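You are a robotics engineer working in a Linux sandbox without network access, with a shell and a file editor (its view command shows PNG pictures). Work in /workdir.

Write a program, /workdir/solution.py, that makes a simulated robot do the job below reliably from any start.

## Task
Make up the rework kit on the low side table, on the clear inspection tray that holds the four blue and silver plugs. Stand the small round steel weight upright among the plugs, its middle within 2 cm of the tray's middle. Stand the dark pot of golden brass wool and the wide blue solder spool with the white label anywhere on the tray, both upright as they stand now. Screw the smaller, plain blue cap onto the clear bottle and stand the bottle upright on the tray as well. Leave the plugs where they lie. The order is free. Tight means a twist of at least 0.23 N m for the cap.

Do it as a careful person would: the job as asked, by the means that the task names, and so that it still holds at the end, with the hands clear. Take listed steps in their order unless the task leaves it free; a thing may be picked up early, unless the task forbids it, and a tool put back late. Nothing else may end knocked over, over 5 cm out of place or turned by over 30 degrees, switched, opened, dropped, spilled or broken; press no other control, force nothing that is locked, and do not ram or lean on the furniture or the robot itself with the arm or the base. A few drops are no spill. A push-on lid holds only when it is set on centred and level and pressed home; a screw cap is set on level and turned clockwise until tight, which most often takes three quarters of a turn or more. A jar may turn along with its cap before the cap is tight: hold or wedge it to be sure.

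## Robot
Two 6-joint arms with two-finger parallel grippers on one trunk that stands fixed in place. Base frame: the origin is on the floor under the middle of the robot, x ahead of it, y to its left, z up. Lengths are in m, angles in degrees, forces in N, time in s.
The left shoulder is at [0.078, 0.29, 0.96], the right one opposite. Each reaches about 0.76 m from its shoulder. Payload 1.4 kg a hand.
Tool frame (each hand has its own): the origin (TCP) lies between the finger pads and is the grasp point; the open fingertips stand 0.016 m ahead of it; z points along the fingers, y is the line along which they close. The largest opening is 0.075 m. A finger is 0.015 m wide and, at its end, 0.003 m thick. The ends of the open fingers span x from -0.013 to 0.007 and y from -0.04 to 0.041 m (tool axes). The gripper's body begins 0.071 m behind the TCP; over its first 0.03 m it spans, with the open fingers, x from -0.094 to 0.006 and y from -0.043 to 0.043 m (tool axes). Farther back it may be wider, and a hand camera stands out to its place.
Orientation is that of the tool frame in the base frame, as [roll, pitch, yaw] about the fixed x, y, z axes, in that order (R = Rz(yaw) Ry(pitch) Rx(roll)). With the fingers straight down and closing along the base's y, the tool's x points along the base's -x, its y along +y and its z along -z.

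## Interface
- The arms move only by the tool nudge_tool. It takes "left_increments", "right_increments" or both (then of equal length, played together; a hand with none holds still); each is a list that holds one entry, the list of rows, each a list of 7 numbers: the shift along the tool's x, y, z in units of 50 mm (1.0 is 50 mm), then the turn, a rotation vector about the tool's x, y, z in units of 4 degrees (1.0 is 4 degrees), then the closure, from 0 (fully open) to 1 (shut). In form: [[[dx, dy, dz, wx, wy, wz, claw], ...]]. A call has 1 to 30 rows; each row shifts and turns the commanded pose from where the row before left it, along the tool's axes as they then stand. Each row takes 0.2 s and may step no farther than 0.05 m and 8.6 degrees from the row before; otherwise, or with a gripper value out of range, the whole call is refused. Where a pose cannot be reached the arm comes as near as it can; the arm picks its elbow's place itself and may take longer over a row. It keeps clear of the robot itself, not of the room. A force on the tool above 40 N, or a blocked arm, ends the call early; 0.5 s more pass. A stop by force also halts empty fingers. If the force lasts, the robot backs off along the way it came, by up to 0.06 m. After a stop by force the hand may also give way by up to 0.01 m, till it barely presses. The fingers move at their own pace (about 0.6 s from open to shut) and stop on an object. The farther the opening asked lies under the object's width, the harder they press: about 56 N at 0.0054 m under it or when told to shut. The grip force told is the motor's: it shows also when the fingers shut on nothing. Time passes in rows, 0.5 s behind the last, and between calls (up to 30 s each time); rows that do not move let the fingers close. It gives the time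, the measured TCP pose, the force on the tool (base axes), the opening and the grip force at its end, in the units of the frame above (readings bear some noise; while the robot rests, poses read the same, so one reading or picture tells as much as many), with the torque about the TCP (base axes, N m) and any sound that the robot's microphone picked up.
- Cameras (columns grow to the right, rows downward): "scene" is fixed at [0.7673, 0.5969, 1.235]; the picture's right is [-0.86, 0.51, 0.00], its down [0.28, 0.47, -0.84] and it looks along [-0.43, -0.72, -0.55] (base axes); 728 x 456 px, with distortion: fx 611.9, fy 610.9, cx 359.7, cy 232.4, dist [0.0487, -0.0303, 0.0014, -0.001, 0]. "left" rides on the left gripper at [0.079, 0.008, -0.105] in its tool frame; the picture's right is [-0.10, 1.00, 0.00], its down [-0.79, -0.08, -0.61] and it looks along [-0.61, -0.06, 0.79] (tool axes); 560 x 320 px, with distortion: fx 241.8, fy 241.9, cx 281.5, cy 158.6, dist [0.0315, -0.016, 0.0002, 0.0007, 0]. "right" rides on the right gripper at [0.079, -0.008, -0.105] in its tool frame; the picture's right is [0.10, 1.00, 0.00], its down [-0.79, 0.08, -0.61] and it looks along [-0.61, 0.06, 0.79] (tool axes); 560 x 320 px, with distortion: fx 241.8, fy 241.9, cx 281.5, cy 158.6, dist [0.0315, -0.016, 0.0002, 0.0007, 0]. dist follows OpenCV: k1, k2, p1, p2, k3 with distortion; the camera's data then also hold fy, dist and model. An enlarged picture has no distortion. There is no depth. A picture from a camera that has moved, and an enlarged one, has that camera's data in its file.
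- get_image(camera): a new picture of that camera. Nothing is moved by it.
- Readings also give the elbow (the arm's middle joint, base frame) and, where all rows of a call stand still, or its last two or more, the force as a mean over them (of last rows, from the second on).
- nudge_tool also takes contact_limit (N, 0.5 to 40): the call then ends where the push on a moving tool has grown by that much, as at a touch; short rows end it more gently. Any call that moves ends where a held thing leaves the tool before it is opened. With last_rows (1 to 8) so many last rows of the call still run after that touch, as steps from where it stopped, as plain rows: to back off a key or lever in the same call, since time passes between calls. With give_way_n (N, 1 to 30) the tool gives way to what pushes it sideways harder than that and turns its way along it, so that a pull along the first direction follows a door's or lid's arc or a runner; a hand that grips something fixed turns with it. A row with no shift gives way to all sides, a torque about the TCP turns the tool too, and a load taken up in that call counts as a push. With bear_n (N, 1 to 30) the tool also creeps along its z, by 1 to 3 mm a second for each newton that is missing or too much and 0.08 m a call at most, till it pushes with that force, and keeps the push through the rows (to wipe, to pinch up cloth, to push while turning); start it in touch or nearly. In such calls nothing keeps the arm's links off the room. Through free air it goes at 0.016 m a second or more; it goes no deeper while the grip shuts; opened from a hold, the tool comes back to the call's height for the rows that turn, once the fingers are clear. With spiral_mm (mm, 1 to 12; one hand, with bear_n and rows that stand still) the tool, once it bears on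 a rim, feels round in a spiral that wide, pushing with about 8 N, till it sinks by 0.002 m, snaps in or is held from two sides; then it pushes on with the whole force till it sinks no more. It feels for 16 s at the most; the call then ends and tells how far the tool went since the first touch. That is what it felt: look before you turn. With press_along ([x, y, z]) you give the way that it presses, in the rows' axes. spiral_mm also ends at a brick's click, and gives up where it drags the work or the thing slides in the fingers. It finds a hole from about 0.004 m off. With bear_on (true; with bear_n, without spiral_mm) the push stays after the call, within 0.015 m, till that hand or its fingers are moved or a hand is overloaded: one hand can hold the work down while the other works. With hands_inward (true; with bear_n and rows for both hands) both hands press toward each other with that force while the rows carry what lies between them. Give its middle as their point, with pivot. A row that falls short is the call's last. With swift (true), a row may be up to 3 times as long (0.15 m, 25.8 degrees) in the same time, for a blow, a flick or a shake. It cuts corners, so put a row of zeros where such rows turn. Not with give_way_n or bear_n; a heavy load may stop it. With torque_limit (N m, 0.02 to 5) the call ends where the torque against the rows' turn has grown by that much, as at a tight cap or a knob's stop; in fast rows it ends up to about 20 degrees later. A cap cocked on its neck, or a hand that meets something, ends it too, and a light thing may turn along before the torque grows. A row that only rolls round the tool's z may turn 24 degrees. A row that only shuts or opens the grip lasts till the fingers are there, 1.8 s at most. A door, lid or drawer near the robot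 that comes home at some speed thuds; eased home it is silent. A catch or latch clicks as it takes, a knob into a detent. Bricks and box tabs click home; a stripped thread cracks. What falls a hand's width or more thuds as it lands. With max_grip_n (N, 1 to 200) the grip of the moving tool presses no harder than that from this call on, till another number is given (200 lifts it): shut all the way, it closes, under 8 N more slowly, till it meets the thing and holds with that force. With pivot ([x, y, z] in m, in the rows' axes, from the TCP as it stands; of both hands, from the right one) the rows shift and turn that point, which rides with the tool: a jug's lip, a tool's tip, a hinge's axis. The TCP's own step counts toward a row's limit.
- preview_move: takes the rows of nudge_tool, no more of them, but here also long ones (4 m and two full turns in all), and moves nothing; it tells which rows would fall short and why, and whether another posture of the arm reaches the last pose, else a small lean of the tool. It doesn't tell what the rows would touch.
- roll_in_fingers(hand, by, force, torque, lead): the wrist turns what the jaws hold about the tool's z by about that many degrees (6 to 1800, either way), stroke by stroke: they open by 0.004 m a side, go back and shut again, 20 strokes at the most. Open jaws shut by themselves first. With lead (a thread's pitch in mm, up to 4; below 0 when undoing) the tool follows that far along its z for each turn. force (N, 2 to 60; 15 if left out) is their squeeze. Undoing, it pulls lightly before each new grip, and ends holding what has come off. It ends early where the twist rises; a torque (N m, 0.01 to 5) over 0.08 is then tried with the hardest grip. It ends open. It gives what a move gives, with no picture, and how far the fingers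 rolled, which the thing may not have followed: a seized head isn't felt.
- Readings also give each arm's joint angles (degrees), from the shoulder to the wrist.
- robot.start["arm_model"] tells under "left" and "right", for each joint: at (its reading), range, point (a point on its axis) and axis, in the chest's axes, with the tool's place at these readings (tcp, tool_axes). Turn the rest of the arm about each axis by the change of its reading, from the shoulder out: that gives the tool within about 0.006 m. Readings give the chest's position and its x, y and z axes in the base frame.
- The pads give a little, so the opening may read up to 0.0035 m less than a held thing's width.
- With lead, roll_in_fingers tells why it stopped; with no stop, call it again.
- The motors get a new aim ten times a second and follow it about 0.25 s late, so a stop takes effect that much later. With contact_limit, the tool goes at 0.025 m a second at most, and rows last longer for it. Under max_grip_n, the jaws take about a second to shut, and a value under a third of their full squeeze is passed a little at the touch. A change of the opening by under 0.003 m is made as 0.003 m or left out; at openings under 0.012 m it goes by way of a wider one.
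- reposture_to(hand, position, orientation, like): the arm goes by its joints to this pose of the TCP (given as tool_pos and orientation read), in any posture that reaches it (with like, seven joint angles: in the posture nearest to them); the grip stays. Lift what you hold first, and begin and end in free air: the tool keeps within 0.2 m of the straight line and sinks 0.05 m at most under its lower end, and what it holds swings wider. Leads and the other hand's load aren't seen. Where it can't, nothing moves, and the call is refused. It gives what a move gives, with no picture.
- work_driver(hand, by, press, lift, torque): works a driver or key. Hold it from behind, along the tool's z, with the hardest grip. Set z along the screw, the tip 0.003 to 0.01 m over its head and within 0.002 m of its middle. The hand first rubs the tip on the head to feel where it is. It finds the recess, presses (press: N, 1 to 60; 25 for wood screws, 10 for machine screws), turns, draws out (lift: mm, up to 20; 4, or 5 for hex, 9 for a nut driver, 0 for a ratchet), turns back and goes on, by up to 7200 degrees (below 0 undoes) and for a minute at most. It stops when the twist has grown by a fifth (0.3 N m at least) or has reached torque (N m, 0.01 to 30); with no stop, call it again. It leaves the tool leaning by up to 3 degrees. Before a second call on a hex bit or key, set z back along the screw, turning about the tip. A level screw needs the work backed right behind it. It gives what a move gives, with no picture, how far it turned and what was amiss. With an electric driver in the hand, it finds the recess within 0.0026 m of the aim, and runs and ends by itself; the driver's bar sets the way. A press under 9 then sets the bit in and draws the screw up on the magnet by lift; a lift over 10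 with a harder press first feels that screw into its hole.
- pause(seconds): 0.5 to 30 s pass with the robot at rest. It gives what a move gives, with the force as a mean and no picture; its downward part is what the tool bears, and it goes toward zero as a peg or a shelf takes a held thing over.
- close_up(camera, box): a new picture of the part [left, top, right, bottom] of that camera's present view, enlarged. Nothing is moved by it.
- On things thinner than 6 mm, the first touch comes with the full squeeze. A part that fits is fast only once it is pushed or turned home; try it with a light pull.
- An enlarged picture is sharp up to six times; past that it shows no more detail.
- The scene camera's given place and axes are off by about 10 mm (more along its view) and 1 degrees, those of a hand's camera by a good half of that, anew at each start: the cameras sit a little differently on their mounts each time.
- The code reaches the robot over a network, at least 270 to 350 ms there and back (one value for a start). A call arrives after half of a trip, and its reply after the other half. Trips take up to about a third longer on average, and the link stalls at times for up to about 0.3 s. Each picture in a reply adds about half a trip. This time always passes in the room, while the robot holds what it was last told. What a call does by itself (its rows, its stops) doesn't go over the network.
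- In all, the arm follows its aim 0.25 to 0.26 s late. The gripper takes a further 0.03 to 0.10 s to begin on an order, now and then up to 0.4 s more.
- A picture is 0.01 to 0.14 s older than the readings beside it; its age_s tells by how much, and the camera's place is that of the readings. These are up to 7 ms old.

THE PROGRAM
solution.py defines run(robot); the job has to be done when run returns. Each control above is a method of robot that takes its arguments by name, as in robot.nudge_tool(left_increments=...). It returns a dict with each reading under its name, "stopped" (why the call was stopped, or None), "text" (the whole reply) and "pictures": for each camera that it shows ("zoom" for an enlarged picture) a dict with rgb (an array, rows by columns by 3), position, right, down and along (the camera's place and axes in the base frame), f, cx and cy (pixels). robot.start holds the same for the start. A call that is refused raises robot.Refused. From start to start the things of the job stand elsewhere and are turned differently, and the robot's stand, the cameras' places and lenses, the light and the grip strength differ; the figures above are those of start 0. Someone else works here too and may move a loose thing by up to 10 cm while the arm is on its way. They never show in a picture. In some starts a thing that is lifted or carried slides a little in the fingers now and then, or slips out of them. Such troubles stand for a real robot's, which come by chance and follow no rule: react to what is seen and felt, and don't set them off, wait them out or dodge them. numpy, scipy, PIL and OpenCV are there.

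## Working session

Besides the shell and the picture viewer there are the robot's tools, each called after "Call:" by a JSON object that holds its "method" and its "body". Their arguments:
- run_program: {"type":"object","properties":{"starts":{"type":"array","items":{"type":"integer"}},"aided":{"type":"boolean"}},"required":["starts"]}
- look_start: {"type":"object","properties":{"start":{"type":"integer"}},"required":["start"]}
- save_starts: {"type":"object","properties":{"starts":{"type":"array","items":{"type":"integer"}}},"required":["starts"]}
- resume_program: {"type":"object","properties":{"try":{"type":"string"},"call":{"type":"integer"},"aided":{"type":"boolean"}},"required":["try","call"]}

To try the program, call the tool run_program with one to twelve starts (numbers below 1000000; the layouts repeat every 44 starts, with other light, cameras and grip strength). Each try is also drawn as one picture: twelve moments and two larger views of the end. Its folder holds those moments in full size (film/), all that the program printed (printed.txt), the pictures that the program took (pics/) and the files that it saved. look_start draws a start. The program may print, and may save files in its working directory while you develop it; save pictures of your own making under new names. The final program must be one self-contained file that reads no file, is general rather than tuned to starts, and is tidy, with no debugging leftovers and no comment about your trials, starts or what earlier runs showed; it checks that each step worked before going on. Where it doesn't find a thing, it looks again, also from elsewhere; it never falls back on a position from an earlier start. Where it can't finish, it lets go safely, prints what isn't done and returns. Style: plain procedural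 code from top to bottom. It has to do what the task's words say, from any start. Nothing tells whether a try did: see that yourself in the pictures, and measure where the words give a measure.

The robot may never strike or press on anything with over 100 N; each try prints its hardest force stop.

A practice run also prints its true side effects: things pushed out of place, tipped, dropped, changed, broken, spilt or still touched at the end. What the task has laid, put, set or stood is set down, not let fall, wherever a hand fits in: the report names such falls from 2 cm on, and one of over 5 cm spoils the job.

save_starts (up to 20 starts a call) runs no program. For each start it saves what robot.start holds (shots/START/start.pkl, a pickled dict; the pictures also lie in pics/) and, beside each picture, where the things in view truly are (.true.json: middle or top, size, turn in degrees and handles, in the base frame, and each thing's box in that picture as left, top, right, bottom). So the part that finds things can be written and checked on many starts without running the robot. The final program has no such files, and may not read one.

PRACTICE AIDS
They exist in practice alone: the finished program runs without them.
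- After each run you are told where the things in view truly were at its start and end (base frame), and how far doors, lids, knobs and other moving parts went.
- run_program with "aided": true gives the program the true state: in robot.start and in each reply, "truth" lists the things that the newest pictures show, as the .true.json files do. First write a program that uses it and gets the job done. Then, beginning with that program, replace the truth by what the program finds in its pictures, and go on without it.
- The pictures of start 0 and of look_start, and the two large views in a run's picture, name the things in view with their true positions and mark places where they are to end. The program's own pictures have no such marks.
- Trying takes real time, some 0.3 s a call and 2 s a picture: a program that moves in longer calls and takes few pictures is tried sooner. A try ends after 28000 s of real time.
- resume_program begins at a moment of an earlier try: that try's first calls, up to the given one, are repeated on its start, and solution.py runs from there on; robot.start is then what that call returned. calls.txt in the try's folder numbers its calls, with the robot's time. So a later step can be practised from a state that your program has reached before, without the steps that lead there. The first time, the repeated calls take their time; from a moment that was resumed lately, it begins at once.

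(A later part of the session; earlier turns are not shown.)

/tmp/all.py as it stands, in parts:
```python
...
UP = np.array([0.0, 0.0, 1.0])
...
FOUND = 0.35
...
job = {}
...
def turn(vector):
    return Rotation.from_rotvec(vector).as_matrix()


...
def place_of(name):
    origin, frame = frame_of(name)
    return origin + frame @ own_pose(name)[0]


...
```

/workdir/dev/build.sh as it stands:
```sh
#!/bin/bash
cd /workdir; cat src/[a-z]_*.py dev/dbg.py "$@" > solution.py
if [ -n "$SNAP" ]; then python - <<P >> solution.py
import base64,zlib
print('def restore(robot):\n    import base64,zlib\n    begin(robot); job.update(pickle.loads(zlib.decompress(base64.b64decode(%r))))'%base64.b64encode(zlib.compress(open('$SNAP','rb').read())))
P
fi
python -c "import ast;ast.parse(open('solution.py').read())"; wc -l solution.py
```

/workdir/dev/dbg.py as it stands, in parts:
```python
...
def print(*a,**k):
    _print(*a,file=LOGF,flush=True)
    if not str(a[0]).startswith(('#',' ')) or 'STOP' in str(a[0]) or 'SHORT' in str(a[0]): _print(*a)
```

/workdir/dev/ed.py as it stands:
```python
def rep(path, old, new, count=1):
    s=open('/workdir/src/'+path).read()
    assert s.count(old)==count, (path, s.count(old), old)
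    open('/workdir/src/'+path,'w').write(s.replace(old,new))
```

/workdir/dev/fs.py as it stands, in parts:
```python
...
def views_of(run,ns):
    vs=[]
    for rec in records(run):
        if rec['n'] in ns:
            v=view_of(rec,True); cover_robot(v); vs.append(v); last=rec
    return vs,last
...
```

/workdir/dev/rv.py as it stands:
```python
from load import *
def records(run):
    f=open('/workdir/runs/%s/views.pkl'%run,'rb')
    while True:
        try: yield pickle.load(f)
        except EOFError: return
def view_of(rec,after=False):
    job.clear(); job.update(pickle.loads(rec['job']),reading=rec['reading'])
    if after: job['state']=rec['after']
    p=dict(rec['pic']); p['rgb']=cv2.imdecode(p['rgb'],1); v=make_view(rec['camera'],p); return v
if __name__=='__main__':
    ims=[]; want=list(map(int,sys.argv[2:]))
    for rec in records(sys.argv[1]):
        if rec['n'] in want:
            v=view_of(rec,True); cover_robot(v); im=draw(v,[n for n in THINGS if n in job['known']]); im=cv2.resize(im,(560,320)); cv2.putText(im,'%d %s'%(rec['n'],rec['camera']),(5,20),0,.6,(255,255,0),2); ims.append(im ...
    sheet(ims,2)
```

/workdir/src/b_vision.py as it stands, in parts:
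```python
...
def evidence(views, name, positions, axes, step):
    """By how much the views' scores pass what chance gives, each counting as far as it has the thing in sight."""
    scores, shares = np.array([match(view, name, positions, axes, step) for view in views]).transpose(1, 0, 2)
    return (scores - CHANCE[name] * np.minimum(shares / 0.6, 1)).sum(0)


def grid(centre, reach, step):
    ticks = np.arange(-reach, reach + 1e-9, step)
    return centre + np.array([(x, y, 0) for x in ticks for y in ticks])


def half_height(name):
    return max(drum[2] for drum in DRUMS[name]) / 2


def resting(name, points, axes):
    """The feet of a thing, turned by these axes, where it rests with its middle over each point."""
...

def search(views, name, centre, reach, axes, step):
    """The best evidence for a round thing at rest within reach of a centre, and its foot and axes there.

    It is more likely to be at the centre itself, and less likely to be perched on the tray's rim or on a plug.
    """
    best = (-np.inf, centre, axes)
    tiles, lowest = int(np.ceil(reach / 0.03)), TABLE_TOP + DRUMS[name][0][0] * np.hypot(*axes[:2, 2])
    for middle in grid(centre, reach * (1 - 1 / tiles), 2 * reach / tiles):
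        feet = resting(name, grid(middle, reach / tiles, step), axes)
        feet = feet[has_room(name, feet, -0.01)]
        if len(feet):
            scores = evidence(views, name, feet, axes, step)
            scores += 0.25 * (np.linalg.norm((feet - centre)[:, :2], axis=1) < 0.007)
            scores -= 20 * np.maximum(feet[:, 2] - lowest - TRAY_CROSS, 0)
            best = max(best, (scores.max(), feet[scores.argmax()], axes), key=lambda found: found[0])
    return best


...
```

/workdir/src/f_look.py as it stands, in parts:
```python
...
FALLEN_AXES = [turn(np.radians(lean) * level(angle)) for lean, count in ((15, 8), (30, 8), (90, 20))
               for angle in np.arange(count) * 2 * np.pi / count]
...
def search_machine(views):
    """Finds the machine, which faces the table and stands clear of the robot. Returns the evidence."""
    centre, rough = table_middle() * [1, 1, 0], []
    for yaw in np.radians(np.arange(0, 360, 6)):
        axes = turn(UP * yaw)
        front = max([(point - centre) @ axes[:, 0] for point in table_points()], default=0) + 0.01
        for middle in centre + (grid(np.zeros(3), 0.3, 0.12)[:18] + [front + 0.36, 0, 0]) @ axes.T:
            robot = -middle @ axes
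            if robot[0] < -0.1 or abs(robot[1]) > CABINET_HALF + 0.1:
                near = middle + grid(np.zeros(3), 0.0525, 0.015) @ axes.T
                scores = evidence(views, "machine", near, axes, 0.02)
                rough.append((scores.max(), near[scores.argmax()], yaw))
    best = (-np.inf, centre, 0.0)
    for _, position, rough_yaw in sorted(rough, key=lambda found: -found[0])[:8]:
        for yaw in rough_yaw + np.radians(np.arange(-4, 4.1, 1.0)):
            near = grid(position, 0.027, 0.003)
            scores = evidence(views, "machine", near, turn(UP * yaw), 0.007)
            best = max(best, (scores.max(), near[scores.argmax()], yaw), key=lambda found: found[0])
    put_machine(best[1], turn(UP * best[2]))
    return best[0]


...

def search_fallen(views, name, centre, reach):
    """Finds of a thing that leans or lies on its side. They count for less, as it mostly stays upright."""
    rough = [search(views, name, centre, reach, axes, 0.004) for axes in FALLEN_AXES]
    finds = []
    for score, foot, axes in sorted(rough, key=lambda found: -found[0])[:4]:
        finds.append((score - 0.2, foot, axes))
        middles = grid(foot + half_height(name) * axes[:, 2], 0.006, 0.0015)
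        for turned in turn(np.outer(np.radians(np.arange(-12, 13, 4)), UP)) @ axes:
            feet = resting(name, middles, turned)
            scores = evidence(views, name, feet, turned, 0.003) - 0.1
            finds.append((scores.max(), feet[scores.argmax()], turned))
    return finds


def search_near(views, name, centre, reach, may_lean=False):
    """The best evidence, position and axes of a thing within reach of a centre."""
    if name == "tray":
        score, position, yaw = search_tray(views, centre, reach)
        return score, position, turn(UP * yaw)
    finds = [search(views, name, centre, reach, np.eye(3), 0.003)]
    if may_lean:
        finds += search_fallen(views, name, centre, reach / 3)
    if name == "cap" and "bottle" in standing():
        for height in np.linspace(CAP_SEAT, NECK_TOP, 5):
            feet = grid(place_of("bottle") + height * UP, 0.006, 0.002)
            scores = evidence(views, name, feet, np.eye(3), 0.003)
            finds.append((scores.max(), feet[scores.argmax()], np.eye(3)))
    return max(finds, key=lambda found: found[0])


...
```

Call:
{"method": "run_program", "body": {"starts": [13,52,44,47,49,55], "aided": true}}

```text
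start 13: the program ran to its end; ended at 209 s after 62 calls; force stops 0; side effects: check weight tipped; picture: runs/037_start13/film.png
truly, at the start (base frame, m): test weight middle [0.467, -0.006, 0.682], turned 158.0 degrees; parts tray middle [0.663, 0.054, 0.668], turned 135.0 degrees; brass wool pot middle [0.413, -0.082, 0.678], turned -154.0 degrees; solder spool middle [0.545, -0.071, 0.68], turned 141.0 degrees; brine bottle middle [0.581, -0.194, 0.728], turned 180.0 degrees; inspection machine take-up spool middle [0.544, 0.091, 1.175], turned to 0.0 degrees (shut 0.0, open 360.0); cap middle [0.479, -0.129, 0.673], turned 135.0 degrees; data plug middle [0.595, 0.044, 0.674], turned -135.0 degrees; data plug middle [0.652, -0.013, 0.674], turned -135.0 degrees; data plug middle [0.673, 0.122, 0.674], turned -135.0 degrees
truly, at the end (base frame, m): test weight middle [0.486, 0.012, 0.676], turned 57.0 degrees; parts tray middle [0.663, 0.054, 0.668], turned 135.0 degrees; brass wool pot middle [0.413, -0.082, 0.678], turned -154.0 degrees; solder spool middle [0.545, -0.071, 0.68], turned 141.0 degrees; brine bottle middle [0.581, -0.194, 0.728], turned 180.0 degrees; cap middle [0.479, -0.129, 0.673], turned 135.0 degrees
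truly, parts that move: inspection machine take-up spool turns from 0 (shut) to 360 (open) degrees: 0 at the start, 0 to 0 on the way, 0 at the end
DROPPED weight
The weight could not be found.
Not done: standing the weight among the plugs.

start 52: the program ran to its end; ended at 176 s after 68 calls; force stops 0; side effects: check weight tipped; picture: runs/037_start52/film.png
truly, at the start (base frame, m): test weight middle [0.447, 0.186, 0.682], turned 31.0 degrees; parts tray middle [0.629, 0.014, 0.668], turned 100.0 degrees; brass wool pot middle [0.351, 0.113, 0.678], turned 67.0 degrees; solder spool middle [0.45, 0.005, 0.68], turned -180.0 degrees; brine bottle middle [0.383, -0.089, 0.728], turned -12.0 degrees; cap middle [0.35, 0.03, 0.673], turned 90.0 degrees; data plug middle [0.568, 0.044, 0.674], turned -170.0 degrees; inspection machine take-up spool middle [0.649, 0.08, 1.175], turned to 0.0 degrees (shut 0.0, open 360.0); data plug middle [0.582, -0.035, 0.674], turned -170.0 degrees
truly, at the end (base frame, m): test weight middle [0.452, 0.171, 0.676], turned 68.0 degrees; parts tray middle [0.629, 0.014, 0.668], turned 100.0 degrees; brass wool pot middle [0.351, 0.113, 0.678], turned 67.0 degrees; solder spool middle [0.45, 0.005, 0.68], turned -180.0 degrees; brine bottle middle [0.383, -0.089, 0.728], turned -12.0 degrees; cap middle [0.35, 0.03, 0.673], turned 90.0 degrees; data plug middle [0.582, -0.035, 0.674], turned -170.0 degrees
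truly, parts that move: inspection machine take-up spool turns from 0 (shut) to 360 (open) degrees: 0 at the start, 0 to 0 on the way, 0 at the end
DROPPED weight
Not done: standing the weight among the plugs.

start 44: the program ran to its end; ended at 127 s after 60 calls; force stops 0; side effects: check weight tipped; test weight was let fall 3 cm into its place; picture: runs/037_start44/film.png
truly, at the start (base frame, m): test weight middle [0.358, 0.105, 0.682], turned -55.0 degrees; parts tray middle [0.61, 0.019, 0.668], turned 90.0 degrees; brass wool pot middle [0.44, 0.107, 0.678], turned -159.0 degrees; solder spool middle [0.45, -0.006, 0.68], turned 180.0 degrees; brine bottle middle [0.383, -0.112, 0.728], turned -158.0 degrees; cap middle [0.35, 0.019, 0.673], turned 90.0 degrees; data plug middle [0.555, 0.059, 0.674], turned 180.0 degrees; inspection machine take-up spool middle [0.649, 0.03, 1.175], turned to 0.0 degrees (shut 0.0, open 360.0); data plug middle [0.555, -0.021, 0.674], turned 180.0 degrees
truly, at the end (base frame, m): test weight middle [0.391, 0.067, 0.676], turned -42.0 degrees; parts tray middle [0.61, 0.019, 0.668], turned 90.0 degrees; brass wool pot middle [0.44, 0.107, 0.678], turned -159.0 degrees; solder spool middle [0.45, -0.006, 0.68], turned 180.0 degrees; brine bottle middle [0.383, -0.112, 0.728], turned -158.0 degrees; cap middle [0.347, 0.015, 0.673], turned 91.0 degrees
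truly, parts that move: inspection machine take-up spool turns from 0 (shut) to 360 (open) degrees: 0 at the start, 0 to 0 on the way, 0 at the end
The weight has moved.
DROPPED weight
Not done: standing the weight among the plugs.

start 47: the program ran to its end; ended at 238 s after 73 calls; force stops 0; side effects: check weight tipped; picture: runs/037_start47/film.png
truly, at the start (base frame, m): test weight middle [0.382, -0.069, 0.682], turned -138.0 degrees; parts tray middle [0.529, 0.229, 0.668], turned 173.0 degrees; brass wool pot middle [0.465, 0.051, 0.678], turned -53.0 degrees; solder spool middle [0.618, 0.016, 0.68], turned -92.0 degrees; brine bottle middle [0.646, -0.11, 0.728], turned 2.0 degrees; inspection machine take-up spool middle [0.42, 0.349, 1.175], turned to 0.0 degrees (shut 0.0, open 360.0); cap middle [0.53, -0.065, 0.673], turned 180.0 degrees; data plug middle [0.483, 0.179, 0.674], turned -97.0 degrees; data plug middle [0.496, 0.288, 0.674], turned -97.0 degrees; data plug middle [0.563, 0.17, 0.674], turned -97.0 degrees; data plug middle [0.575, 0.279, 0.674], turned -97.0 degrees
truly, at the end (base frame, m): test weight middle [0.386, -0.079, 0.676], turned -141.0 degrees; parts tray middle [0.529, 0.229, 0.668], turned 173.0 degrees; brass wool pot middle [0.465, 0.051, 0.678], turned -53.0 degrees; solder spool middle [0.618, 0.016, 0.68], turned -92.0 degrees; brine bottle middle [0.646, -0.11, 0.728], turned 2.0 degrees; inspection machine take-up spool middle [0.42, 0.349, 1.175], turned to 0.0 degrees (shut 0.0, open 360.0); data plug middle [0.496, 0.288, 0.674], turned -97.0 degrees; data plug middle [0.483, 0.179, 0.674], turned -97.0 degrees; data plug middle [0.575, 0.279, 0.674], turned -97.0 degrees
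truly, parts that move: inspection machine take-up spool turns from 0 (shut) to 360 (open) degrees: 0 at the start, 0 to 0 on the way, 0 at the end
DROPPED weight
The weight could not be found.
Not done: standing the weight among the plugs.

start 49: the program ran to its end; ended at 265 s after 91 calls; force stops 0; side effects: check weight tipped; picture: runs/037_start49/film.png
truly, at the start (base frame, m): test weight middle [0.413, -0.089, 0.682], turned 78.0 degrees; parts tray middle [0.59, 0.087, 0.668], turned -168.0 degrees; brass wool pot middle [0.477, -0.211, 0.678], turned -169.0 degrees; solder spool middle [0.601, -0.116, 0.68], turned 18.0 degrees; brine bottle middle [0.721, -0.205, 0.728], turned 131.0 degrees; inspection machine take-up spool middle [0.47, -0.001, 1.175], turned to 0.0 degrees (shut 0.0, open 360.0); data plug middle [0.54, 0.133, 0.674], turned -78.0 degrees; cap middle [0.58, -0.208, 0.673], turned 180.0 degrees; data plug middle [0.562, 0.025, 0.674], turned -78.0 degrees; data plug middle [0.618, 0.149, 0.674], turned -78.0 degrees; data plug middle [0.64, 0.041, 0.674], turned -78.0 degrees
truly, at the end (base frame, m): test weight middle [0.408, -0.083, 0.676], turned 44.0 degrees; parts tray middle [0.59, 0.087, 0.668], turned -168.0 degrees; brass wool pot middle [0.477, -0.211, 0.678], turned -169.0 degrees; solder spool middle [0.601, -0.116, 0.68], turned 18.0 degrees; brine bottle middle [0.721, -0.205, 0.728], turned 131.0 degrees; cap middle [0.58, -0.208, 0.673], turned 180.0 degrees
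truly, parts that move: inspection machine take-up spool turns from 0 (shut) to 360 (open) degrees: 0 at the start, 0 to 0 on the way, 0 at the end
#22 STOP stopped in row 5 (left hand): the held thing left the tool; the commanded pose is now the measured one
The weight has slipped out of the left hand.
DROPPED weight
The weight could not be found.
Not done: standing the weight among the plugs.

start 55: the program ran to its end; ended at 398 s after 145 calls; force stops 0; side effects: none; picture: runs/037_start55/film.png
truly, at the start (base frame, m): test weight middle [0.321, -0.157, 0.682], turned -75.0 degrees; parts tray middle [0.48, 0.149, 0.668], turned 180.0 degrees; brass wool pot middle [0.425, -0.037, 0.678], turned 85.0 degrees; solder spool middle [0.505, -0.011, 0.68], turned -90.0 degrees; brine bottle middle [0.614, -0.105, 0.728], turned 14.0 degrees; inspection machine take-up spool middle [0.37, 0.299, 1.175], turned to 0.0 degrees (shut 0.0, open 360.0); cap middle [0.48, -0.111, 0.673], turned 180.0 degrees; data plug middle [0.44, 0.094, 0.674], turned -90.0 degrees; data plug middle [0.44, 0.204, 0.674], turned -90.0 degrees; data plug middle [0.52, 0.094, 0.674], turned -90.0 degrees; data plug middle [0.52, 0.204, 0.674], turned -90.0 degrees
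truly, at the end (base frame, m): test weight middle [0.484, 0.153, 0.692], turned -98.0 degrees; parts tray middle [0.48, 0.149, 0.668], turned 180.0 degrees; brass wool pot middle [0.425, -0.037, 0.678], turned 85.0 degrees; solder spool middle [0.505, -0.011, 0.68], turned -90.0 degrees; brine bottle middle [0.614, -0.105, 0.728], turned 14.0 degrees; inspection machine take-up spool middle [0.37, 0.299, 1.175], turned to 0.0 degrees (shut 0.0, open 360.0); data plug middle [0.44, 0.204, 0.674], turned -90.0 degrees; data plug middle [0.52, 0.204, 0.674], turned -90.0 degrees; data plug middle [0.44, 0.094, 0.674], turned -90.0 degrees; cap middle [0.48, -0.111, 0.673], turned 180.0 degrees
truly, parts that move: inspection machine take-up spool turns from 0 (shut) to 360 (open) degrees: 0 at the start, 0 to 0 on the way, 0 at the end
DROPPED weight
The kit is made up.
```

```bash
cd /workdir; for s in 13 52 44 47 49 55; do echo == $s; sed -n '/DROPPED/,$p' runs/037_start$s/log.txt | grep "true weight\|search weight\|plan_carry\|take_up\|set_down\|go_in\|not seen\|moved" | cut -c1-130 | head -14; done; cd dev; cat fv.py
```

```text
== 13
   true weight [0.486, 0.012, 0.676] yaw 57.0 tilt 90 age 0
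#32 search weight 3 views reach 0.36 -> 0.14 [397.7 -52.7 675.8] lean 90 5s
#36 search weight 3 views reach 0.36 -> 0.25 [400.5 -56.4 675.8] lean 90 5s
#41 search weight 3 views reach 0.36 -> 0.14 [ 155.1 -108.4  660. ] lean 0 5s
#46 search weight 3 views reach 0.36 -> 0.27 [400.7 -57.2 675.8] lean 90 6s
#51 search weight 3 views reach 0.36 -> 0.11 [155.1 -57.4 660. ] lean 0 5s
#56 search weight 3 views reach 0.36 -> 0.19 [400.7 -57.2 675.8] lean 90 5s
#61 search weight 3 views reach 0.36 -> 0.10 [ 710.1 -180.4  660. ] lean 0 5s
== 52
   true weight [0.452, 0.171, 0.676] yaw 68.0 tilt 90 age 0
#35 search weight 3 views reach 0.36 -> 0.12 [779.6   9.9 660. ] lean 0 6s
#39 search weight 3 views reach 0.36 -> 0.24 [188.6 549.9 660. ] lean 0 6s
#44 search weight 3 views reach 0.36 -> 0.15 [434.1 180.  675.8] lean 90 5s
#49 search weight 3 views reach 0.36 -> 0.42 [462.  169.4 675.8] lean 90 5s
#50-50 plan_carry(weight) -> None 2s 
#53 search weight 3 views reach 0.12 -> 0.22 [435.1 179.1 675.8] lean 90 1s
#53-53 plan_carry(weight) -> None 2s 
#56 search weight 3 views reach 0.12 -> 0.20 [435.1 179.  675.8] lean 90 1s
#56-56 plan_carry(weight) -> None 2s 
#59 search weight 3 views reach 0.12 -> 0.21 [435.1 178.9 675.8] lean 90 1s
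#59-59 plan_carry(weight) -> None 2s 
#62 search weight 3 views reach 0.12 -> 0.23 [435.1 178.9 675.8] lean 90 1s
#62-62 plan_carry(weight) -> None 2s 
== 44
   true weight [0.391, 0.067, 0.676] yaw -42.0 tilt 90 age 0
#45 search weight 3 views reach 0.36 -> 0.52 [444.8  28.4 667.9] lean 30 5s
#45-45 plan_carry(weight) -> None 1s 
#48-48 plan_carry(weight) -> None 1s 
#51-51 plan_carry(weight) -> None 1s 
#54-54 plan_carry(weight) -> None 1s 
#57-57 plan_carry(weight) -> None 1s 
== 47
   true weight [0.386, -0.079, 0.676] yaw -141.0 tilt 90 age 0
#37 search weight 3 views reach 0.36 -> 0.13 [ 207.4 -394.5  660. ] lean 0 5s
#41 search weight 3 views reach 0.36 -> 0.27 [467.9  21.4 675.8] lean 90 5s
#47 search weight 3 views reach 0.36 -> 0.23 [357.  -86.8 675.8] lean 90 5s
#53 search weight 3 views reach 0.36 -> 0.32 [369.5 -68.  664.1] lean 15 5s
#59 search weight 3 views reach 0.36 -> 0.13 [ 243.4 -304.5  660. ] lean 0 5s
#65 search weight 3 views reach 0.36 -> 0.17 [361.8 -62.9 667.9] lean 30 4s
#71 search weight 3 views reach 0.36 -> 0.26 [380.3 -69.8 675.8] lean 90 5s
== 49
   true weight [0.408, -0.083, 0.676] yaw 44.0 tilt 90 age 0
#60 search weight 3 views reach 0.36 -> 0.18 [387.6 -69.  675.8] lean 90 6s
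#64 search weight 3 views reach 0.36 -> 0.13 [386.6 -70.1 675.8] lean 90 5s
#69 search weight 3 views reach 0.36 -> 0.19 [311.   43.1 675.8] lean 90 5s
#74 search weight 3 views reach 0.36 -> 0.22 [385.  -70.1 675.8] lean 90 5s
#79 search weight 3 views reach 0.36 -> 0.27 [387.2 -68.  675.8] lean 90 5s
#84 search weight 3 views reach 0.36 -> 0.09 [106.  166.5 660. ] lean 0 5s
#89 search weight 3 views reach 0.36 -> 0.29 [386.1 -69.  675.8] lean 90 5s
== 55
   true weight [0.325, -0.139, 0.676] yaw -18.0 tilt 90 age 0
#38 search weight 3 views reach 0.36 -> 0.46 [ 315.4 -158.3  675.8] lean 90 5s
#42 search weight 3 views reach 0.36 -> 0.23 [ 312.5 -157.8  675.8] lean 90 5s
#48 search weight 3 views reach 0.36 -> 0.32 [ 315.3 -159.7  675.8] lean 90 5s
#54 search weight 3 views reach 0.36 -> 0.39 [ 323.2 -130.4  675.8] lean 90 5s
#60 search weight 3 views reach 0.36 -> 0.26 [ 316.  -144.3  660. ] lean 0 5s
#66 search weight 3 views reach 0.36 -> 0.07 [ 82.  -69.3 660. ] lean 0 5s
#73 search weight 3 views reach 0.36 -> 0.37 [ 312.5 -157.8  675.8] lean 90 5s
#75-75 plan_carry(weight) -> left [ 321. -137.  681. -108.   54.] [ 0.3 -0.   0.7] 3s 
#81-85 go_in(left weight [   7.   21.    4. -108.   54.]) -> True 0s 
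#75-87 take_up(left weight [ 321. -137.  681. -108.   54.]) -> True 2s 
#87-104 set_down(left weight) -> True 3s 
#111-111 plan_carry(weight) -> right [320. -40. 682.  45.  40.] None 1s 
#116-122 go_in(right weight [ 0.  0. 23. 45. 40.]) -> True 0s 
# crops around the true place of a thing
from rv import *
name=sys.argv[1]; ims=[]
for a in sys.argv[2:]:
    run,ns=a.split(':'); ns=list(map(int,ns.split(',')))
    for rec in records(run):
        if rec['n'] in ns:
            v=view_of(rec,True); T=rec['truth']; c=np.array(T[name]['centre'])+place_of('tray')-np.r_[T['tray']['centre'][:2],.66]
            q,d=project(v,c[None]); r=(.045 if name!='bottle' else .11)*v['f']/d[0]; M=np.array([[110/r,0,110-q[0,0]*110/r],[0,110/r,110-q[0,1]*110/r]])
            im=cv2.warpAffine(np.clip(v['colour'],0,255).astype(np.uint8),M,(220,220),flags=cv2.INTER_CUBIC); cv2.putText(im,'%s %d%s'%(run[-2:],rec['n'],rec['camera'][0]),(3,14),0,.5,(255,0,0),1); ims.append(im)
sheet(ims,6)
```

```bash
cd /workdir/dev; export OMP_NUM_THREADS=1 OPENBLAS_NUM_THREADS=1; python - <<'EOF'
from ed import rep
rep('f_look.py','''def search_fallen(views, name, centre, reach):
    """Finds of a thing that leans or lies on its side. They count for less, as it mostly stays upright."""
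    rough = [search(views, name, centre, reach, axes, 0.004) for axes in FALLEN_AXES]
    finds = []
    for score, foot, axes in sorted(rough, key=lambda found: -found[0])[:4]:
        finds.append((score - 0.2, foot, axes))
        middles = grid(foot + half_height(name) * axes[:, 2], 0.006, 0.0015)
        for turned in turn(np.outer(np.radians(np.arange(-12, 13, 4)), UP)) @ axes:
            feet = resting(name, middles, turned)
            scores = evidence(views, name, feet, turned, 0.003) - 0.1
            finds.append((scores.max(), feet[scores.argmax()], turned))
    return finds
''','''def search_closely(views, name, foot, axes):
    """The best evidence, foot and axes of a lying thing close to this pose."""
    middles, finds = grid(foot + half_height(name) * axes[:, 2], 0.006, 0.0015), []
    for turned in turn(np.outer(np.radians(np.arange(-12, 13, 4)), UP)) @ axes:
        feet = resting(name, middles, turned)
        scores = evidence(views, name, feet, turned, 0.003)
        finds.append((scores.max(), feet[scores.argmax()], turned))
    return max(finds, key=score_of)


def search_fallen(views, name, centre, reach, closely):
    """Finds of a thing that leans or lies. They count for less, as what slips mostly stays upright."""
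    rough = [search(views, name, centre, reach, axes, 0.004) for axes in FALLEN_AXES]
    lying = sorted((found for found in rough if found[2][2, 2] < 0.1), key=score_of)[-4:] if closely else []
    close = [search_closely(views, name, foot, axes) for _, foot, axes in lying]
    return [(score - less, foot, axes) for finds, less in ((rough, 0.2), (close, 0.1)) for score, foot, axes in finds]
''')
rep('f_look.py','''        finds += search_fallen(views, name, centre, reach / 3)
''','''        finds += search_fallen(views, name, centre, reach / 3, closely=score_of(finds[0]) < FOUND + 0.15)
''')
rep('b_vision.py','''def search(views, name, centre, reach, axes, step):
''','''def score_of(found):
    return found[0]


def search(views, name, centre, reach, axes, step):
''')
import re
for f in ('b_vision.py','f_look.py'):
    s=open('/workdir/src/'+f).read()
    s=s.replace('key=lambda found: found[0]','key=score_of').replace('sorted(rough, key=lambda found: -found[0])[:8]','sorted(rough, key=score_of)[-8:]')
    open('/workdir/src/'+f,'w').write(s)
EOF
grep -n "score_of\|lambda found" ../src/*.py; grep -n '.\{121,\}' ../src/*.py; cat > q2.py <<'EOF'
from fs import *
for name,run,ns in [('weight','037_start55',[36,37,38]),('weight','037_start44',[43,44,45]),('weight','034_start53',[29,30,31]),('capped bottle','035_start45',[282,283,284]),('capped bottle','034_start13',[291,292,293])]:
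    vs,rec=views_of(run,ns); T=rec['truth']; t=T[name.split()[-1]]; c=np.array(t['centre'])+place_of('tray')-np.r_[T['tray']['centre'][:2],.66]; job['known'].discard(name)
    f=search_near(vs,name,np.r_[c[:2]+[.02,.015],.66],.36,True); print(name,run,t.get('tilt'),'%.2f'%f[0],(f[1]+half_height(name)*f[2][:,2]-c)*1e3,f[2][:,2])
EOF
python q2.py; ./build.sh
```

```text
../src/b_vision.py:304:def score_of(found):
../src/b_vision.py:322:            best = max(best, (scores.max(), feet[scores.argmax()], axes), key=score_of)
../src/f_look.py:38:            best = max(best, (scores.max(), near[scores.argmax()], angle), key=score_of)
../src/f_look.py:55:    for _, position, rough_yaw in sorted(rough, key=score_of)[-8:]:
../src/f_look.py:59:            best = max(best, (scores.max(), near[scores.argmax()], yaw), key=score_of)
../src/f_look.py:146:    return max(finds, key=score_of)
../src/f_look.py:152:    lying = sorted((found for found in rough if found[2][2, 2] < 0.1), key=score_of)[-4:] if closely else []
../src/f_look.py:164:        finds += search_fallen(views, name, centre, reach / 3, closely=score_of(finds[0]) < FOUND + 0.15)
../src/f_look.py:170:    return max(finds, key=score_of)
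weight 037_start55 90 0.45 [ 1.5   0.5  -0.18] [0.31 0.95 0.  ]
weight 037_start44 90 0.29 [123.5  -49.    15.98] [-1.    0.07  0.  ]
weight 034_start53 0 0.74 [ 2.   -3.   -0.26] [0. 0. 1.]
capped bottle 035_start45 90 0.46 [ 2.    2.5  -0.28] [ 0.67 -0.74  0.  ]
capped bottle 034_start13 0 0.59 [-1.   3.   4.3] [0. 0. 1.]
2231 solution.py
```

Call:
{"method": "run_program", "body": {"starts": [100,101,102,103,104,105,106,107,108,109,110,111], "aided": true}}

```text
start 100: the program ran to its end; ended at 754 s after 355 calls; force stops 0; side effects: none; picture: runs/038_start100/film.png
truly, at the start (base frame, m): test weight middle [0.397, -0.09, 0.682], turned -84.0 degrees; parts tray middle [0.545, 0.221, 0.668], turned -164.0 degrees; brass wool pot middle [0.386, 0.005, 0.678], turned -72.0 degrees; solder spool middle [0.555, 0.027, 0.68], turned -90.0 degrees; brine bottle middle [0.628, -0.081, 0.728], turned 86.0 degrees; inspection machine take-up spool middle [0.42, 0.349, 1.175], turned to 0.0 degrees (shut 0.0, open 360.0); cap middle [0.53, -0.073, 0.673], turned 180.0 degrees; data plug middle [0.522, 0.157, 0.674], turned -74.0 degrees; data plug middle [0.491, 0.263, 0.674], turned -74.0 degrees; data plug middle [0.599, 0.179, 0.674], turned -74.0 degrees; data plug middle [0.568, 0.285, 0.674], turned -74.0 degrees
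truly, at the end (base frame, m): test weight middle [0.551, 0.22, 0.692], turned -12.0 degrees; parts tray middle [0.545, 0.221, 0.668], turned -164.0 degrees; brass wool pot middle [0.467, 0.142, 0.682], turned -44.0 degrees; solder spool middle [0.657, 0.199, 0.684], turned -39.0 degrees; brine bottle middle [0.438, 0.248, 0.732], turned 112.0 degrees; cap middle [0.438, 0.248, 0.792], turned 162.0 degrees; inspection machine take-up spool middle [0.42, 0.349, 1.175], turned to 0.0 degrees (shut 0.0, open 360.0); data plug middle [0.492, 0.263, 0.674], turned -74.0 degrees
truly, parts that move: inspection machine take-up spool turns from 0 (shut) to 360 (open) degrees: 0 at the start, 0 to 0 on the way, 0 at the end
The bottle has moved.
The cap binds at over 0.5 N m after 438 degrees.
The kit is made up.

start 101: the program ran to its end; ended at 602 s after 299 calls; force stops 0; side effects: none; picture: runs/038_start101/film.png
truly, at the start (base frame, m): test weight middle [0.467, -0.006, 0.682], turned 158.0 degrees; parts tray middle [0.663, 0.054, 0.668], turned 135.0 degrees; brass wool pot middle [0.413, -0.082, 0.678], turned -154.0 degrees; solder spool middle [0.545, -0.071, 0.68], turned 141.0 degrees; brine bottle middle [0.581, -0.194, 0.728], turned 180.0 degrees; cap middle [0.479, -0.129, 0.673], turned 135.0 degrees; inspection machine take-up spool middle [0.544, 0.091, 1.175], turned to 0.0 degrees (shut 0.0, open 360.0); data plug middle [0.595, 0.044, 0.674], turned -135.0 degrees; data plug middle [0.652, -0.013, 0.674], turned -135.0 degrees; data plug middle [0.673, 0.122, 0.674], turned -135.0 degrees
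truly, at the end (base frame, m): test weight middle [0.666, 0.053, 0.692], turned 149.0 degrees; parts tray middle [0.663, 0.054, 0.668], turned 135.0 degrees; brass wool pot middle [0.631, 0.162, 0.682], turned -120.0 degrees; solder spool middle [0.559, 0.086, 0.684], turned 156.0 degrees; brine bottle middle [0.761, 0.015, 0.732], turned -102.0 degrees
truly, parts that move: inspection machine take-up spool turns from 0 (shut) to 360 (open) degrees: 0 at the start, 0 to 0 on the way, 0 at the end
The cap binds at over 0.5 N m after 436 degrees.
The kit is made up.

start 102: the program ran to its end; ended at 547 s after 280 calls; force stops 0; side effects: none; picture: runs/038_start102/film.png
truly, at the start (base frame, m): test weight middle [0.352, 0.137, 0.682], turned -66.0 degrees; parts tray middle [0.618, -0.03, 0.668], turned 90.0 degrees; brass wool pot middle [0.411, 0.052, 0.678], turned 48.0 degrees; solder spool middle [0.458, -0.055, 0.68], turned -180.0 degrees; brine bottle middle [0.35, -0.152, 0.728], turned -123.0 degrees; cap middle [0.358, -0.03, 0.673], turned 90.0 degrees; data plug middle [0.563, 0.01, 0.674], turned -180.0 degrees; data plug middle [0.563, -0.07, 0.674], turned -180.0 degrees; data plug middle [0.673, 0.01, 0.674], turned -180.0 degrees
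truly, at the end (base frame, m): test weight middle [0.623, -0.029, 0.692], turned -81.0 degrees; parts tray middle [0.618, -0.03, 0.668], turned 90.0 degrees; brass wool pot middle [0.565, -0.128, 0.682], turned -35.0 degrees; solder spool middle [0.57, 0.073, 0.684], turned -150.0 degrees; brine bottle middle [0.675, 0.063, 0.732], turned -91.0 degrees; data plug middle [0.563, -0.07, 0.674], turned -180.0 degrees
truly, parts that move: inspection machine take-up spool turns from 0 (shut) to 360 (open) degrees: 0 at the start, 0 to 0 on the way, 0 at the end
The cap binds at over 0.5 N m after 436 degrees.
The kit is made up.

start 103: the program ran to its end; ended at 575 s after 290 calls; force stops 0; side effects: none; picture: runs/038_start103/film.png
truly, at the start (base frame, m): test weight middle [0.44, 0.031, 0.682], turned -96.0 degrees; parts tray middle [0.66, -0.116, 0.668], turned 90.0 degrees; brass wool pot middle [0.407, -0.041, 0.678], turned 52.0 degrees; solder spool middle [0.5, -0.141, 0.68], turned 180.0 degrees; brine bottle middle [0.393, -0.2, 0.728], turned -60.0 degrees; cap middle [0.4, -0.116, 0.673], turned 90.0 degrees; data plug middle [0.605, -0.076, 0.674], turned -180.0 degrees; inspection machine take-up spool middle [0.699, 0.13, 1.175], turned to 0.0 degrees (shut 0.0, open 360.0)
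truly, at the end (base frame, m): test weight middle [0.668, -0.113, 0.692], turned -82.0 degrees; parts tray middle [0.66, -0.116, 0.668], turned 90.0 degrees; brass wool pot middle [0.594, -0.198, 0.682], turned -59.0 degrees; solder spool middle [0.612, -0.016, 0.684], turned -93.0 degrees; brine bottle middle [0.717, -0.022, 0.732], turned -48.0 degrees; data plug middle [0.605, -0.156, 0.674], turned -180.0 degrees; data plug middle [0.605, -0.076, 0.674], turned -180.0 degrees
truly, parts that move: inspection machine take-up spool turns from 0 (shut) to 360 (open) degrees: 0 at the start, 0 to 0 on the way, 0 at the end
The weight is not seen where it was.
The cap binds at over 0.5 N m after 442 degrees.
The kit is made up.

start 104: the program ran to its end; ended at 810 s after 383 calls; force stops 0; side effects: none; picture: runs/038_start104/film.png
truly, at the start (base frame, m): test weight middle [0.487, 0.025, 0.682], turned 113.0 degrees; parts tray middle [0.665, -0.08, 0.668], turned 90.0 degrees; brass wool pot middle [0.419, 0.016, 0.678], turned 93.0 degrees; solder spool middle [0.506, -0.071, 0.68], turned 15.0 degrees; brine bottle middle [0.506, -0.217, 0.728], turned -81.0 degrees; cap middle [0.405, -0.08, 0.673], turned 90.0 degrees; inspection machine take-up spool middle [0.599, 0.03, 1.175], turned to 0.0 degrees (shut 0.0, open 360.0); data plug middle [0.61, -0.04, 0.674], turned -180.0 degrees
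truly, at the end (base frame, m): test weight middle [0.665, -0.072, 0.692], turned 75.0 degrees; parts tray middle [0.665, -0.08, 0.668], turned 90.0 degrees; brass wool pot middle [0.617, 0.015, 0.682], turned 72.0 degrees; solder spool middle [0.614, -0.18, 0.684], turned -76.0 degrees; brine bottle middle [0.72, 0.015, 0.732], turned -138.0 degrees
truly, parts that move: inspection machine take-up spool turns from 0 (shut) to 360 (open) degrees: 0 at the start, 0 to 0 on the way, 0 at the end
The cap binds at over 0.5 N m after 435 degrees.
The kit is made up.

start 105: the program ran to its end; ended at 689 s after 362 calls; force stops 0; side effects: none; picture: runs/038_start105/film.png
truly, at the start (base frame, m): test weight middle [0.434, 0.141, 0.682], turned 60.0 degrees; parts tray middle [0.66, 0.022, 0.668], turned 90.0 degrees; brass wool pot middle [0.49, 0.072, 0.678], turned 180.0 degrees; solder spool middle [0.494, -0.043, 0.68], turned 177.0 degrees; brine bottle middle [0.397, -0.123, 0.728], turned 22.0 degrees; cap middle [0.4, 0.022, 0.673], turned 90.0 degrees; data plug middle [0.605, -0.018, 0.674], turned 180.0 degrees; data plug middle [0.605, 0.062, 0.674], turned 180.0 degrees; data plug middle [0.715, -0.018, 0.674], turned -180.0 degrees; inspection machine take-up spool middle [0.699, 0.23, 1.175], turned to 0.0 degrees (shut 0.0, open 360.0)
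truly, at the end (base frame, m): test weight middle [0.66, 0.018, 0.692], turned 81.0 degrees; parts tray middle [0.66, 0.022, 0.668], turned 90.0 degrees; brass wool pot middle [0.709, 0.132, 0.682], turned 161.0 degrees; solder spool middle [0.611, -0.077, 0.684], turned -153.0 degrees; brine bottle middle [0.614, 0.12, 0.732], turned 76.0 degrees
truly, parts that move: inspection machine take-up spool turns from 0 (shut) to 360 (open) degrees: 0 at the start, 0 to 0 on the way, 0 at the end
The cap binds at over 0.5 N m after 436 degrees.
The kit is made up.

start 106: the program ran to its end; ended at 656 s after 307 calls; force stops 0; side effects: none; picture: runs/038_start106/film.png
truly, at the start (base frame, m): test weight middle [0.393, -0.061, 0.682], turned 74.0 degrees; parts tray middle [0.53, 0.153, 0.668], turned 180.0 degrees; brass wool pot middle [0.455, -0.158, 0.678], turned -17.0 degrees; solder spool middle [0.555, -0.007, 0.68], turned -90.0 degrees; brine bottle middle [0.657, -0.086, 0.728], turned 29.0 degrees; inspection machine take-up spool middle [0.42, 0.349, 1.175], turned to 0.0 degrees (shut 0.0, open 360.0); cap middle [0.53, -0.107, 0.673], turned 180.0 degrees; data plug middle [0.49, 0.098, 0.674], turned -90.0 degrees; data plug middle [0.49, 0.208, 0.674], turned -90.0 degrees; data plug middle [0.57, 0.098, 0.674], turned -90.0 degrees; data plug middle [0.57, 0.208, 0.674], turned -90.0 degrees
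truly, at the end (base frame, m): test weight middle [0.534, 0.156, 0.692], turned 82.0 degrees; parts tray middle [0.53, 0.153, 0.668], turned 180.0 degrees; brass wool pot middle [0.436, 0.099, 0.682], turned 4.0 degrees; solder spool middle [0.437, 0.204, 0.684], turned -73.0 degrees; brine bottle middle [0.632, 0.101, 0.732], turned 65.0 degrees; inspection machine take-up spool middle [0.42, 0.349, 1.175], turned to 0.0 degrees (shut 0.0, open 360.0); data plug middle [0.491, 0.208, 0.674], turned -90.0 degrees; data plug middle [0.49, 0.098, 0.674], turned -90.0 degrees
truly, parts that move: inspection machine take-up spool turns from 0 (shut) to 360 (open) degrees: 0 at the start, 0 to 0 on the way, 0 at the end
The cap binds at over 0.5 N m after 438 degrees.
The kit is made up.

start 107: the program ran to its end; ended at 564 s after 296 calls; force stops 0; side effects: none; picture: runs/038_start107/film.png
truly, at the start (base frame, m): test weight middle [0.553, 0.131, 0.682], turned 32.0 degrees; parts tray middle [0.699, -0.03, 0.668], turned 90.0 degrees; brass wool pot middle [0.472, 0.047, 0.678], turned 59.0 degrees; solder spool middle [0.542, -0.107, 0.68], turned 93.0 degrees; brine bottle middle [0.424, -0.169, 0.728], turned 130.0 degrees; cap middle [0.439, -0.03, 0.673], turned 90.0 degrees
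truly, at the end (base frame, m): test weight middle [0.705, -0.028, 0.692], turned 15.0 degrees; parts tray middle [0.699, -0.03, 0.668], turned 90.0 degrees; brass wool pot middle [0.649, -0.128, 0.682], turned -21.0 degrees; solder spool middle [0.653, 0.066, 0.684], turned 114.0 degrees; brine bottle middle [0.759, 0.069, 0.732], turned 164.0 degrees
truly, parts that move: inspection machine take-up spool turns from 0 (shut) to 360 (open) degrees: 0 at the start, 0 to 0 on the way, 0 at the end
The cap binds at over 0.5 N m after 436 degrees.
#246 SHORT right row 1 (row 1: the arm can't take that pose from this posture; short by 0.0 m and 3.0 degrees)
The kit is made up.

start 108: the program ran to its end; ended at 676 s after 325 calls; force stops 0; side effects: none; picture: runs/038_start108/film.png
truly, at the start (base frame, m): test weight middle [0.489, -0.018, 0.682], turned 66.0 degrees; parts tray middle [0.69, 0.023, 0.668], turned 124.0 degrees; brass wool pot middle [0.419, -0.082, 0.678], turned 53.0 degrees; solder spool middle [0.54, -0.134, 0.68], turned -114.0 degrees; brine bottle middle [0.519, -0.313, 0.728], turned -132.0 degrees; cap middle [0.485, -0.202, 0.673], turned 135.0 degrees
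truly, at the end (base frame, m): test weight middle [0.691, 0.019, 0.692], turned 80.0 degrees; parts tray middle [0.69, 0.023, 0.668], turned 124.0 degrees; brass wool pot middle [0.681, 0.131, 0.682], turned 76.0 degrees; solder spool middle [0.704, -0.097, 0.684], turned -118.0 degrees; brine bottle middle [0.597, 0.07, 0.732], turned -70.0 degrees
#92 STOP stopped in row 4 (right hand): the held thing left the tool; the commanded pose is now the measured one
The spool has slipped out of the right hand.
The cap binds at over 0.5 N m after 436 degrees.
The kit is made up.

start 109: the program ran to its end; ended at 679 s after 345 calls; force stops 0; side effects: none; picture: runs/038_start109/film.png
truly, at the start (base frame, m): test weight middle [0.432, 0.133, 0.682], turned -39.0 degrees; parts tray middle [0.669, -0.059, 0.668], turned 87.0 degrees; brass wool pot middle [0.474, -0.05, 0.678], turned 81.0 degrees; solder spool middle [0.366, -0.109, 0.68], turned -88.0 degrees; brine bottle middle [0.497, -0.166, 0.728], turned -109.0 degrees; cap middle [0.388, -0.03, 0.673], turned 90.0 degrees; data plug middle [0.612, -0.096, 0.674], turned 177.0 degrees; data plug middle [0.616, -0.016, 0.674], turned 177.0 degrees
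truly, at the end (base frame, m): test weight middle [0.668, -0.064, 0.692], turned -115.0 degrees; parts tray middle [0.669, -0.059, 0.668], turned 87.0 degrees; brass wool pot middle [0.629, -0.155, 0.682], turned 57.0 degrees; solder spool middle [0.628, 0.043, 0.684], turned -123.0 degrees; brine bottle middle [0.724, 0.03, 0.732], turned -111.0 degrees
truly, parts that move: inspection machine take-up spool turns from 0 (shut) to 360 (open) degrees: 0 at the start, 0 to 0 on the way, 0 at the end
The cap binds at over 0.5 N m after 437 degrees.
The kit is made up.

start 110: the program ran to its end; ended at 638 s after 328 calls; force stops 0; side effects: none; picture: runs/038_start110/film.png
truly, at the start (base frame, m): test weight middle [0.32, 0.154, 0.682], turned -17.0 degrees; parts tray middle [0.612, -0.001, 0.668], turned 92.0 degrees; brass wool pot middle [0.441, 0.122, 0.678], turned -62.0 degrees; solder spool middle [0.45, -0.016, 0.68], turned 180.0 degrees; brine bottle middle [0.385, -0.114, 0.728], turned -161.0 degrees; cap middle [0.35, 0.009, 0.673], turned 90.0 degrees; inspection machine take-up spool middle [0.649, -0.02, 1.175], turned to 0.0 degrees (shut 0.0, open 360.0); data plug middle [0.555, 0.037, 0.674], turned -178.0 degrees
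truly, at the end (base frame, m): test weight middle [0.616, 0.0, 0.692], turned -34.0 degrees; parts tray middle [0.612, -0.001, 0.668], turned 92.0 degrees; brass wool pot middle [0.663, 0.099, 0.682], turned -95.0 degrees; solder spool middle [0.567, -0.103, 0.684], turned -179.0 degrees; brine bottle middle [0.56, 0.093, 0.732], turned -130.0 degrees; cap middle [0.56, 0.093, 0.792], turned 30.0 degrees
truly, parts that move: inspection machine take-up spool turns from 0 (shut) to 360 (open) degrees: 0 at the start, 0 to 0 on the way, 0 at the end
The cap binds at over 0.5 N m after 437 degrees.
#286 STOP stopped in row 7 (left hand): the held thing left the tool; the commanded pose is now the measured one
The capped bottle has slipped out of the left hand.
The kit is made up.

start 111: the program ran to its end; ended at 628 s after 319 calls; force stops 0; side effects: none; picture: runs/038_start111/film.png
truly, at the start (base frame, m): test weight middle [0.406, 0.068, 0.682], turned -137.0 degrees; parts tray middle [0.643, 0.105, 0.668], turned 135.0 degrees; brass wool pot middle [0.485, 0.042, 0.678], turned 22.0 degrees; solder spool middle [0.547, -0.025, 0.68], turned -135.0 degrees; brine bottle middle [0.539, -0.164, 0.728], turned 93.0 degrees; cap middle [0.459, -0.078, 0.673], turned 135.0 degrees; data plug middle [0.576, 0.095, 0.674], turned -135.0 degrees; data plug middle [0.632, 0.038, 0.674], turned -135.0 degrees; data plug middle [0.653, 0.173, 0.674], turned -135.0 degrees
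truly, at the end (base frame, m): test weight middle [0.642, 0.105, 0.692], turned -105.0 degrees; parts tray middle [0.643, 0.105, 0.668], turned 135.0 degrees; brass wool pot middle [0.614, 0.213, 0.682], turned 71.0 degrees; solder spool middle [0.538, 0.139, 0.684], turned -119.0 degrees; brine bottle middle [0.68, -0.003, 0.732], turned 108.0 degrees
truly, parts that move: inspection machine take-up spool turns from 0 (shut) to 360 (open) degrees: 0 at the start, 0 to 0 on the way, 0 at the end
The cap binds at over 0.5 N m after 435 degrees.
The kit is made up.
```

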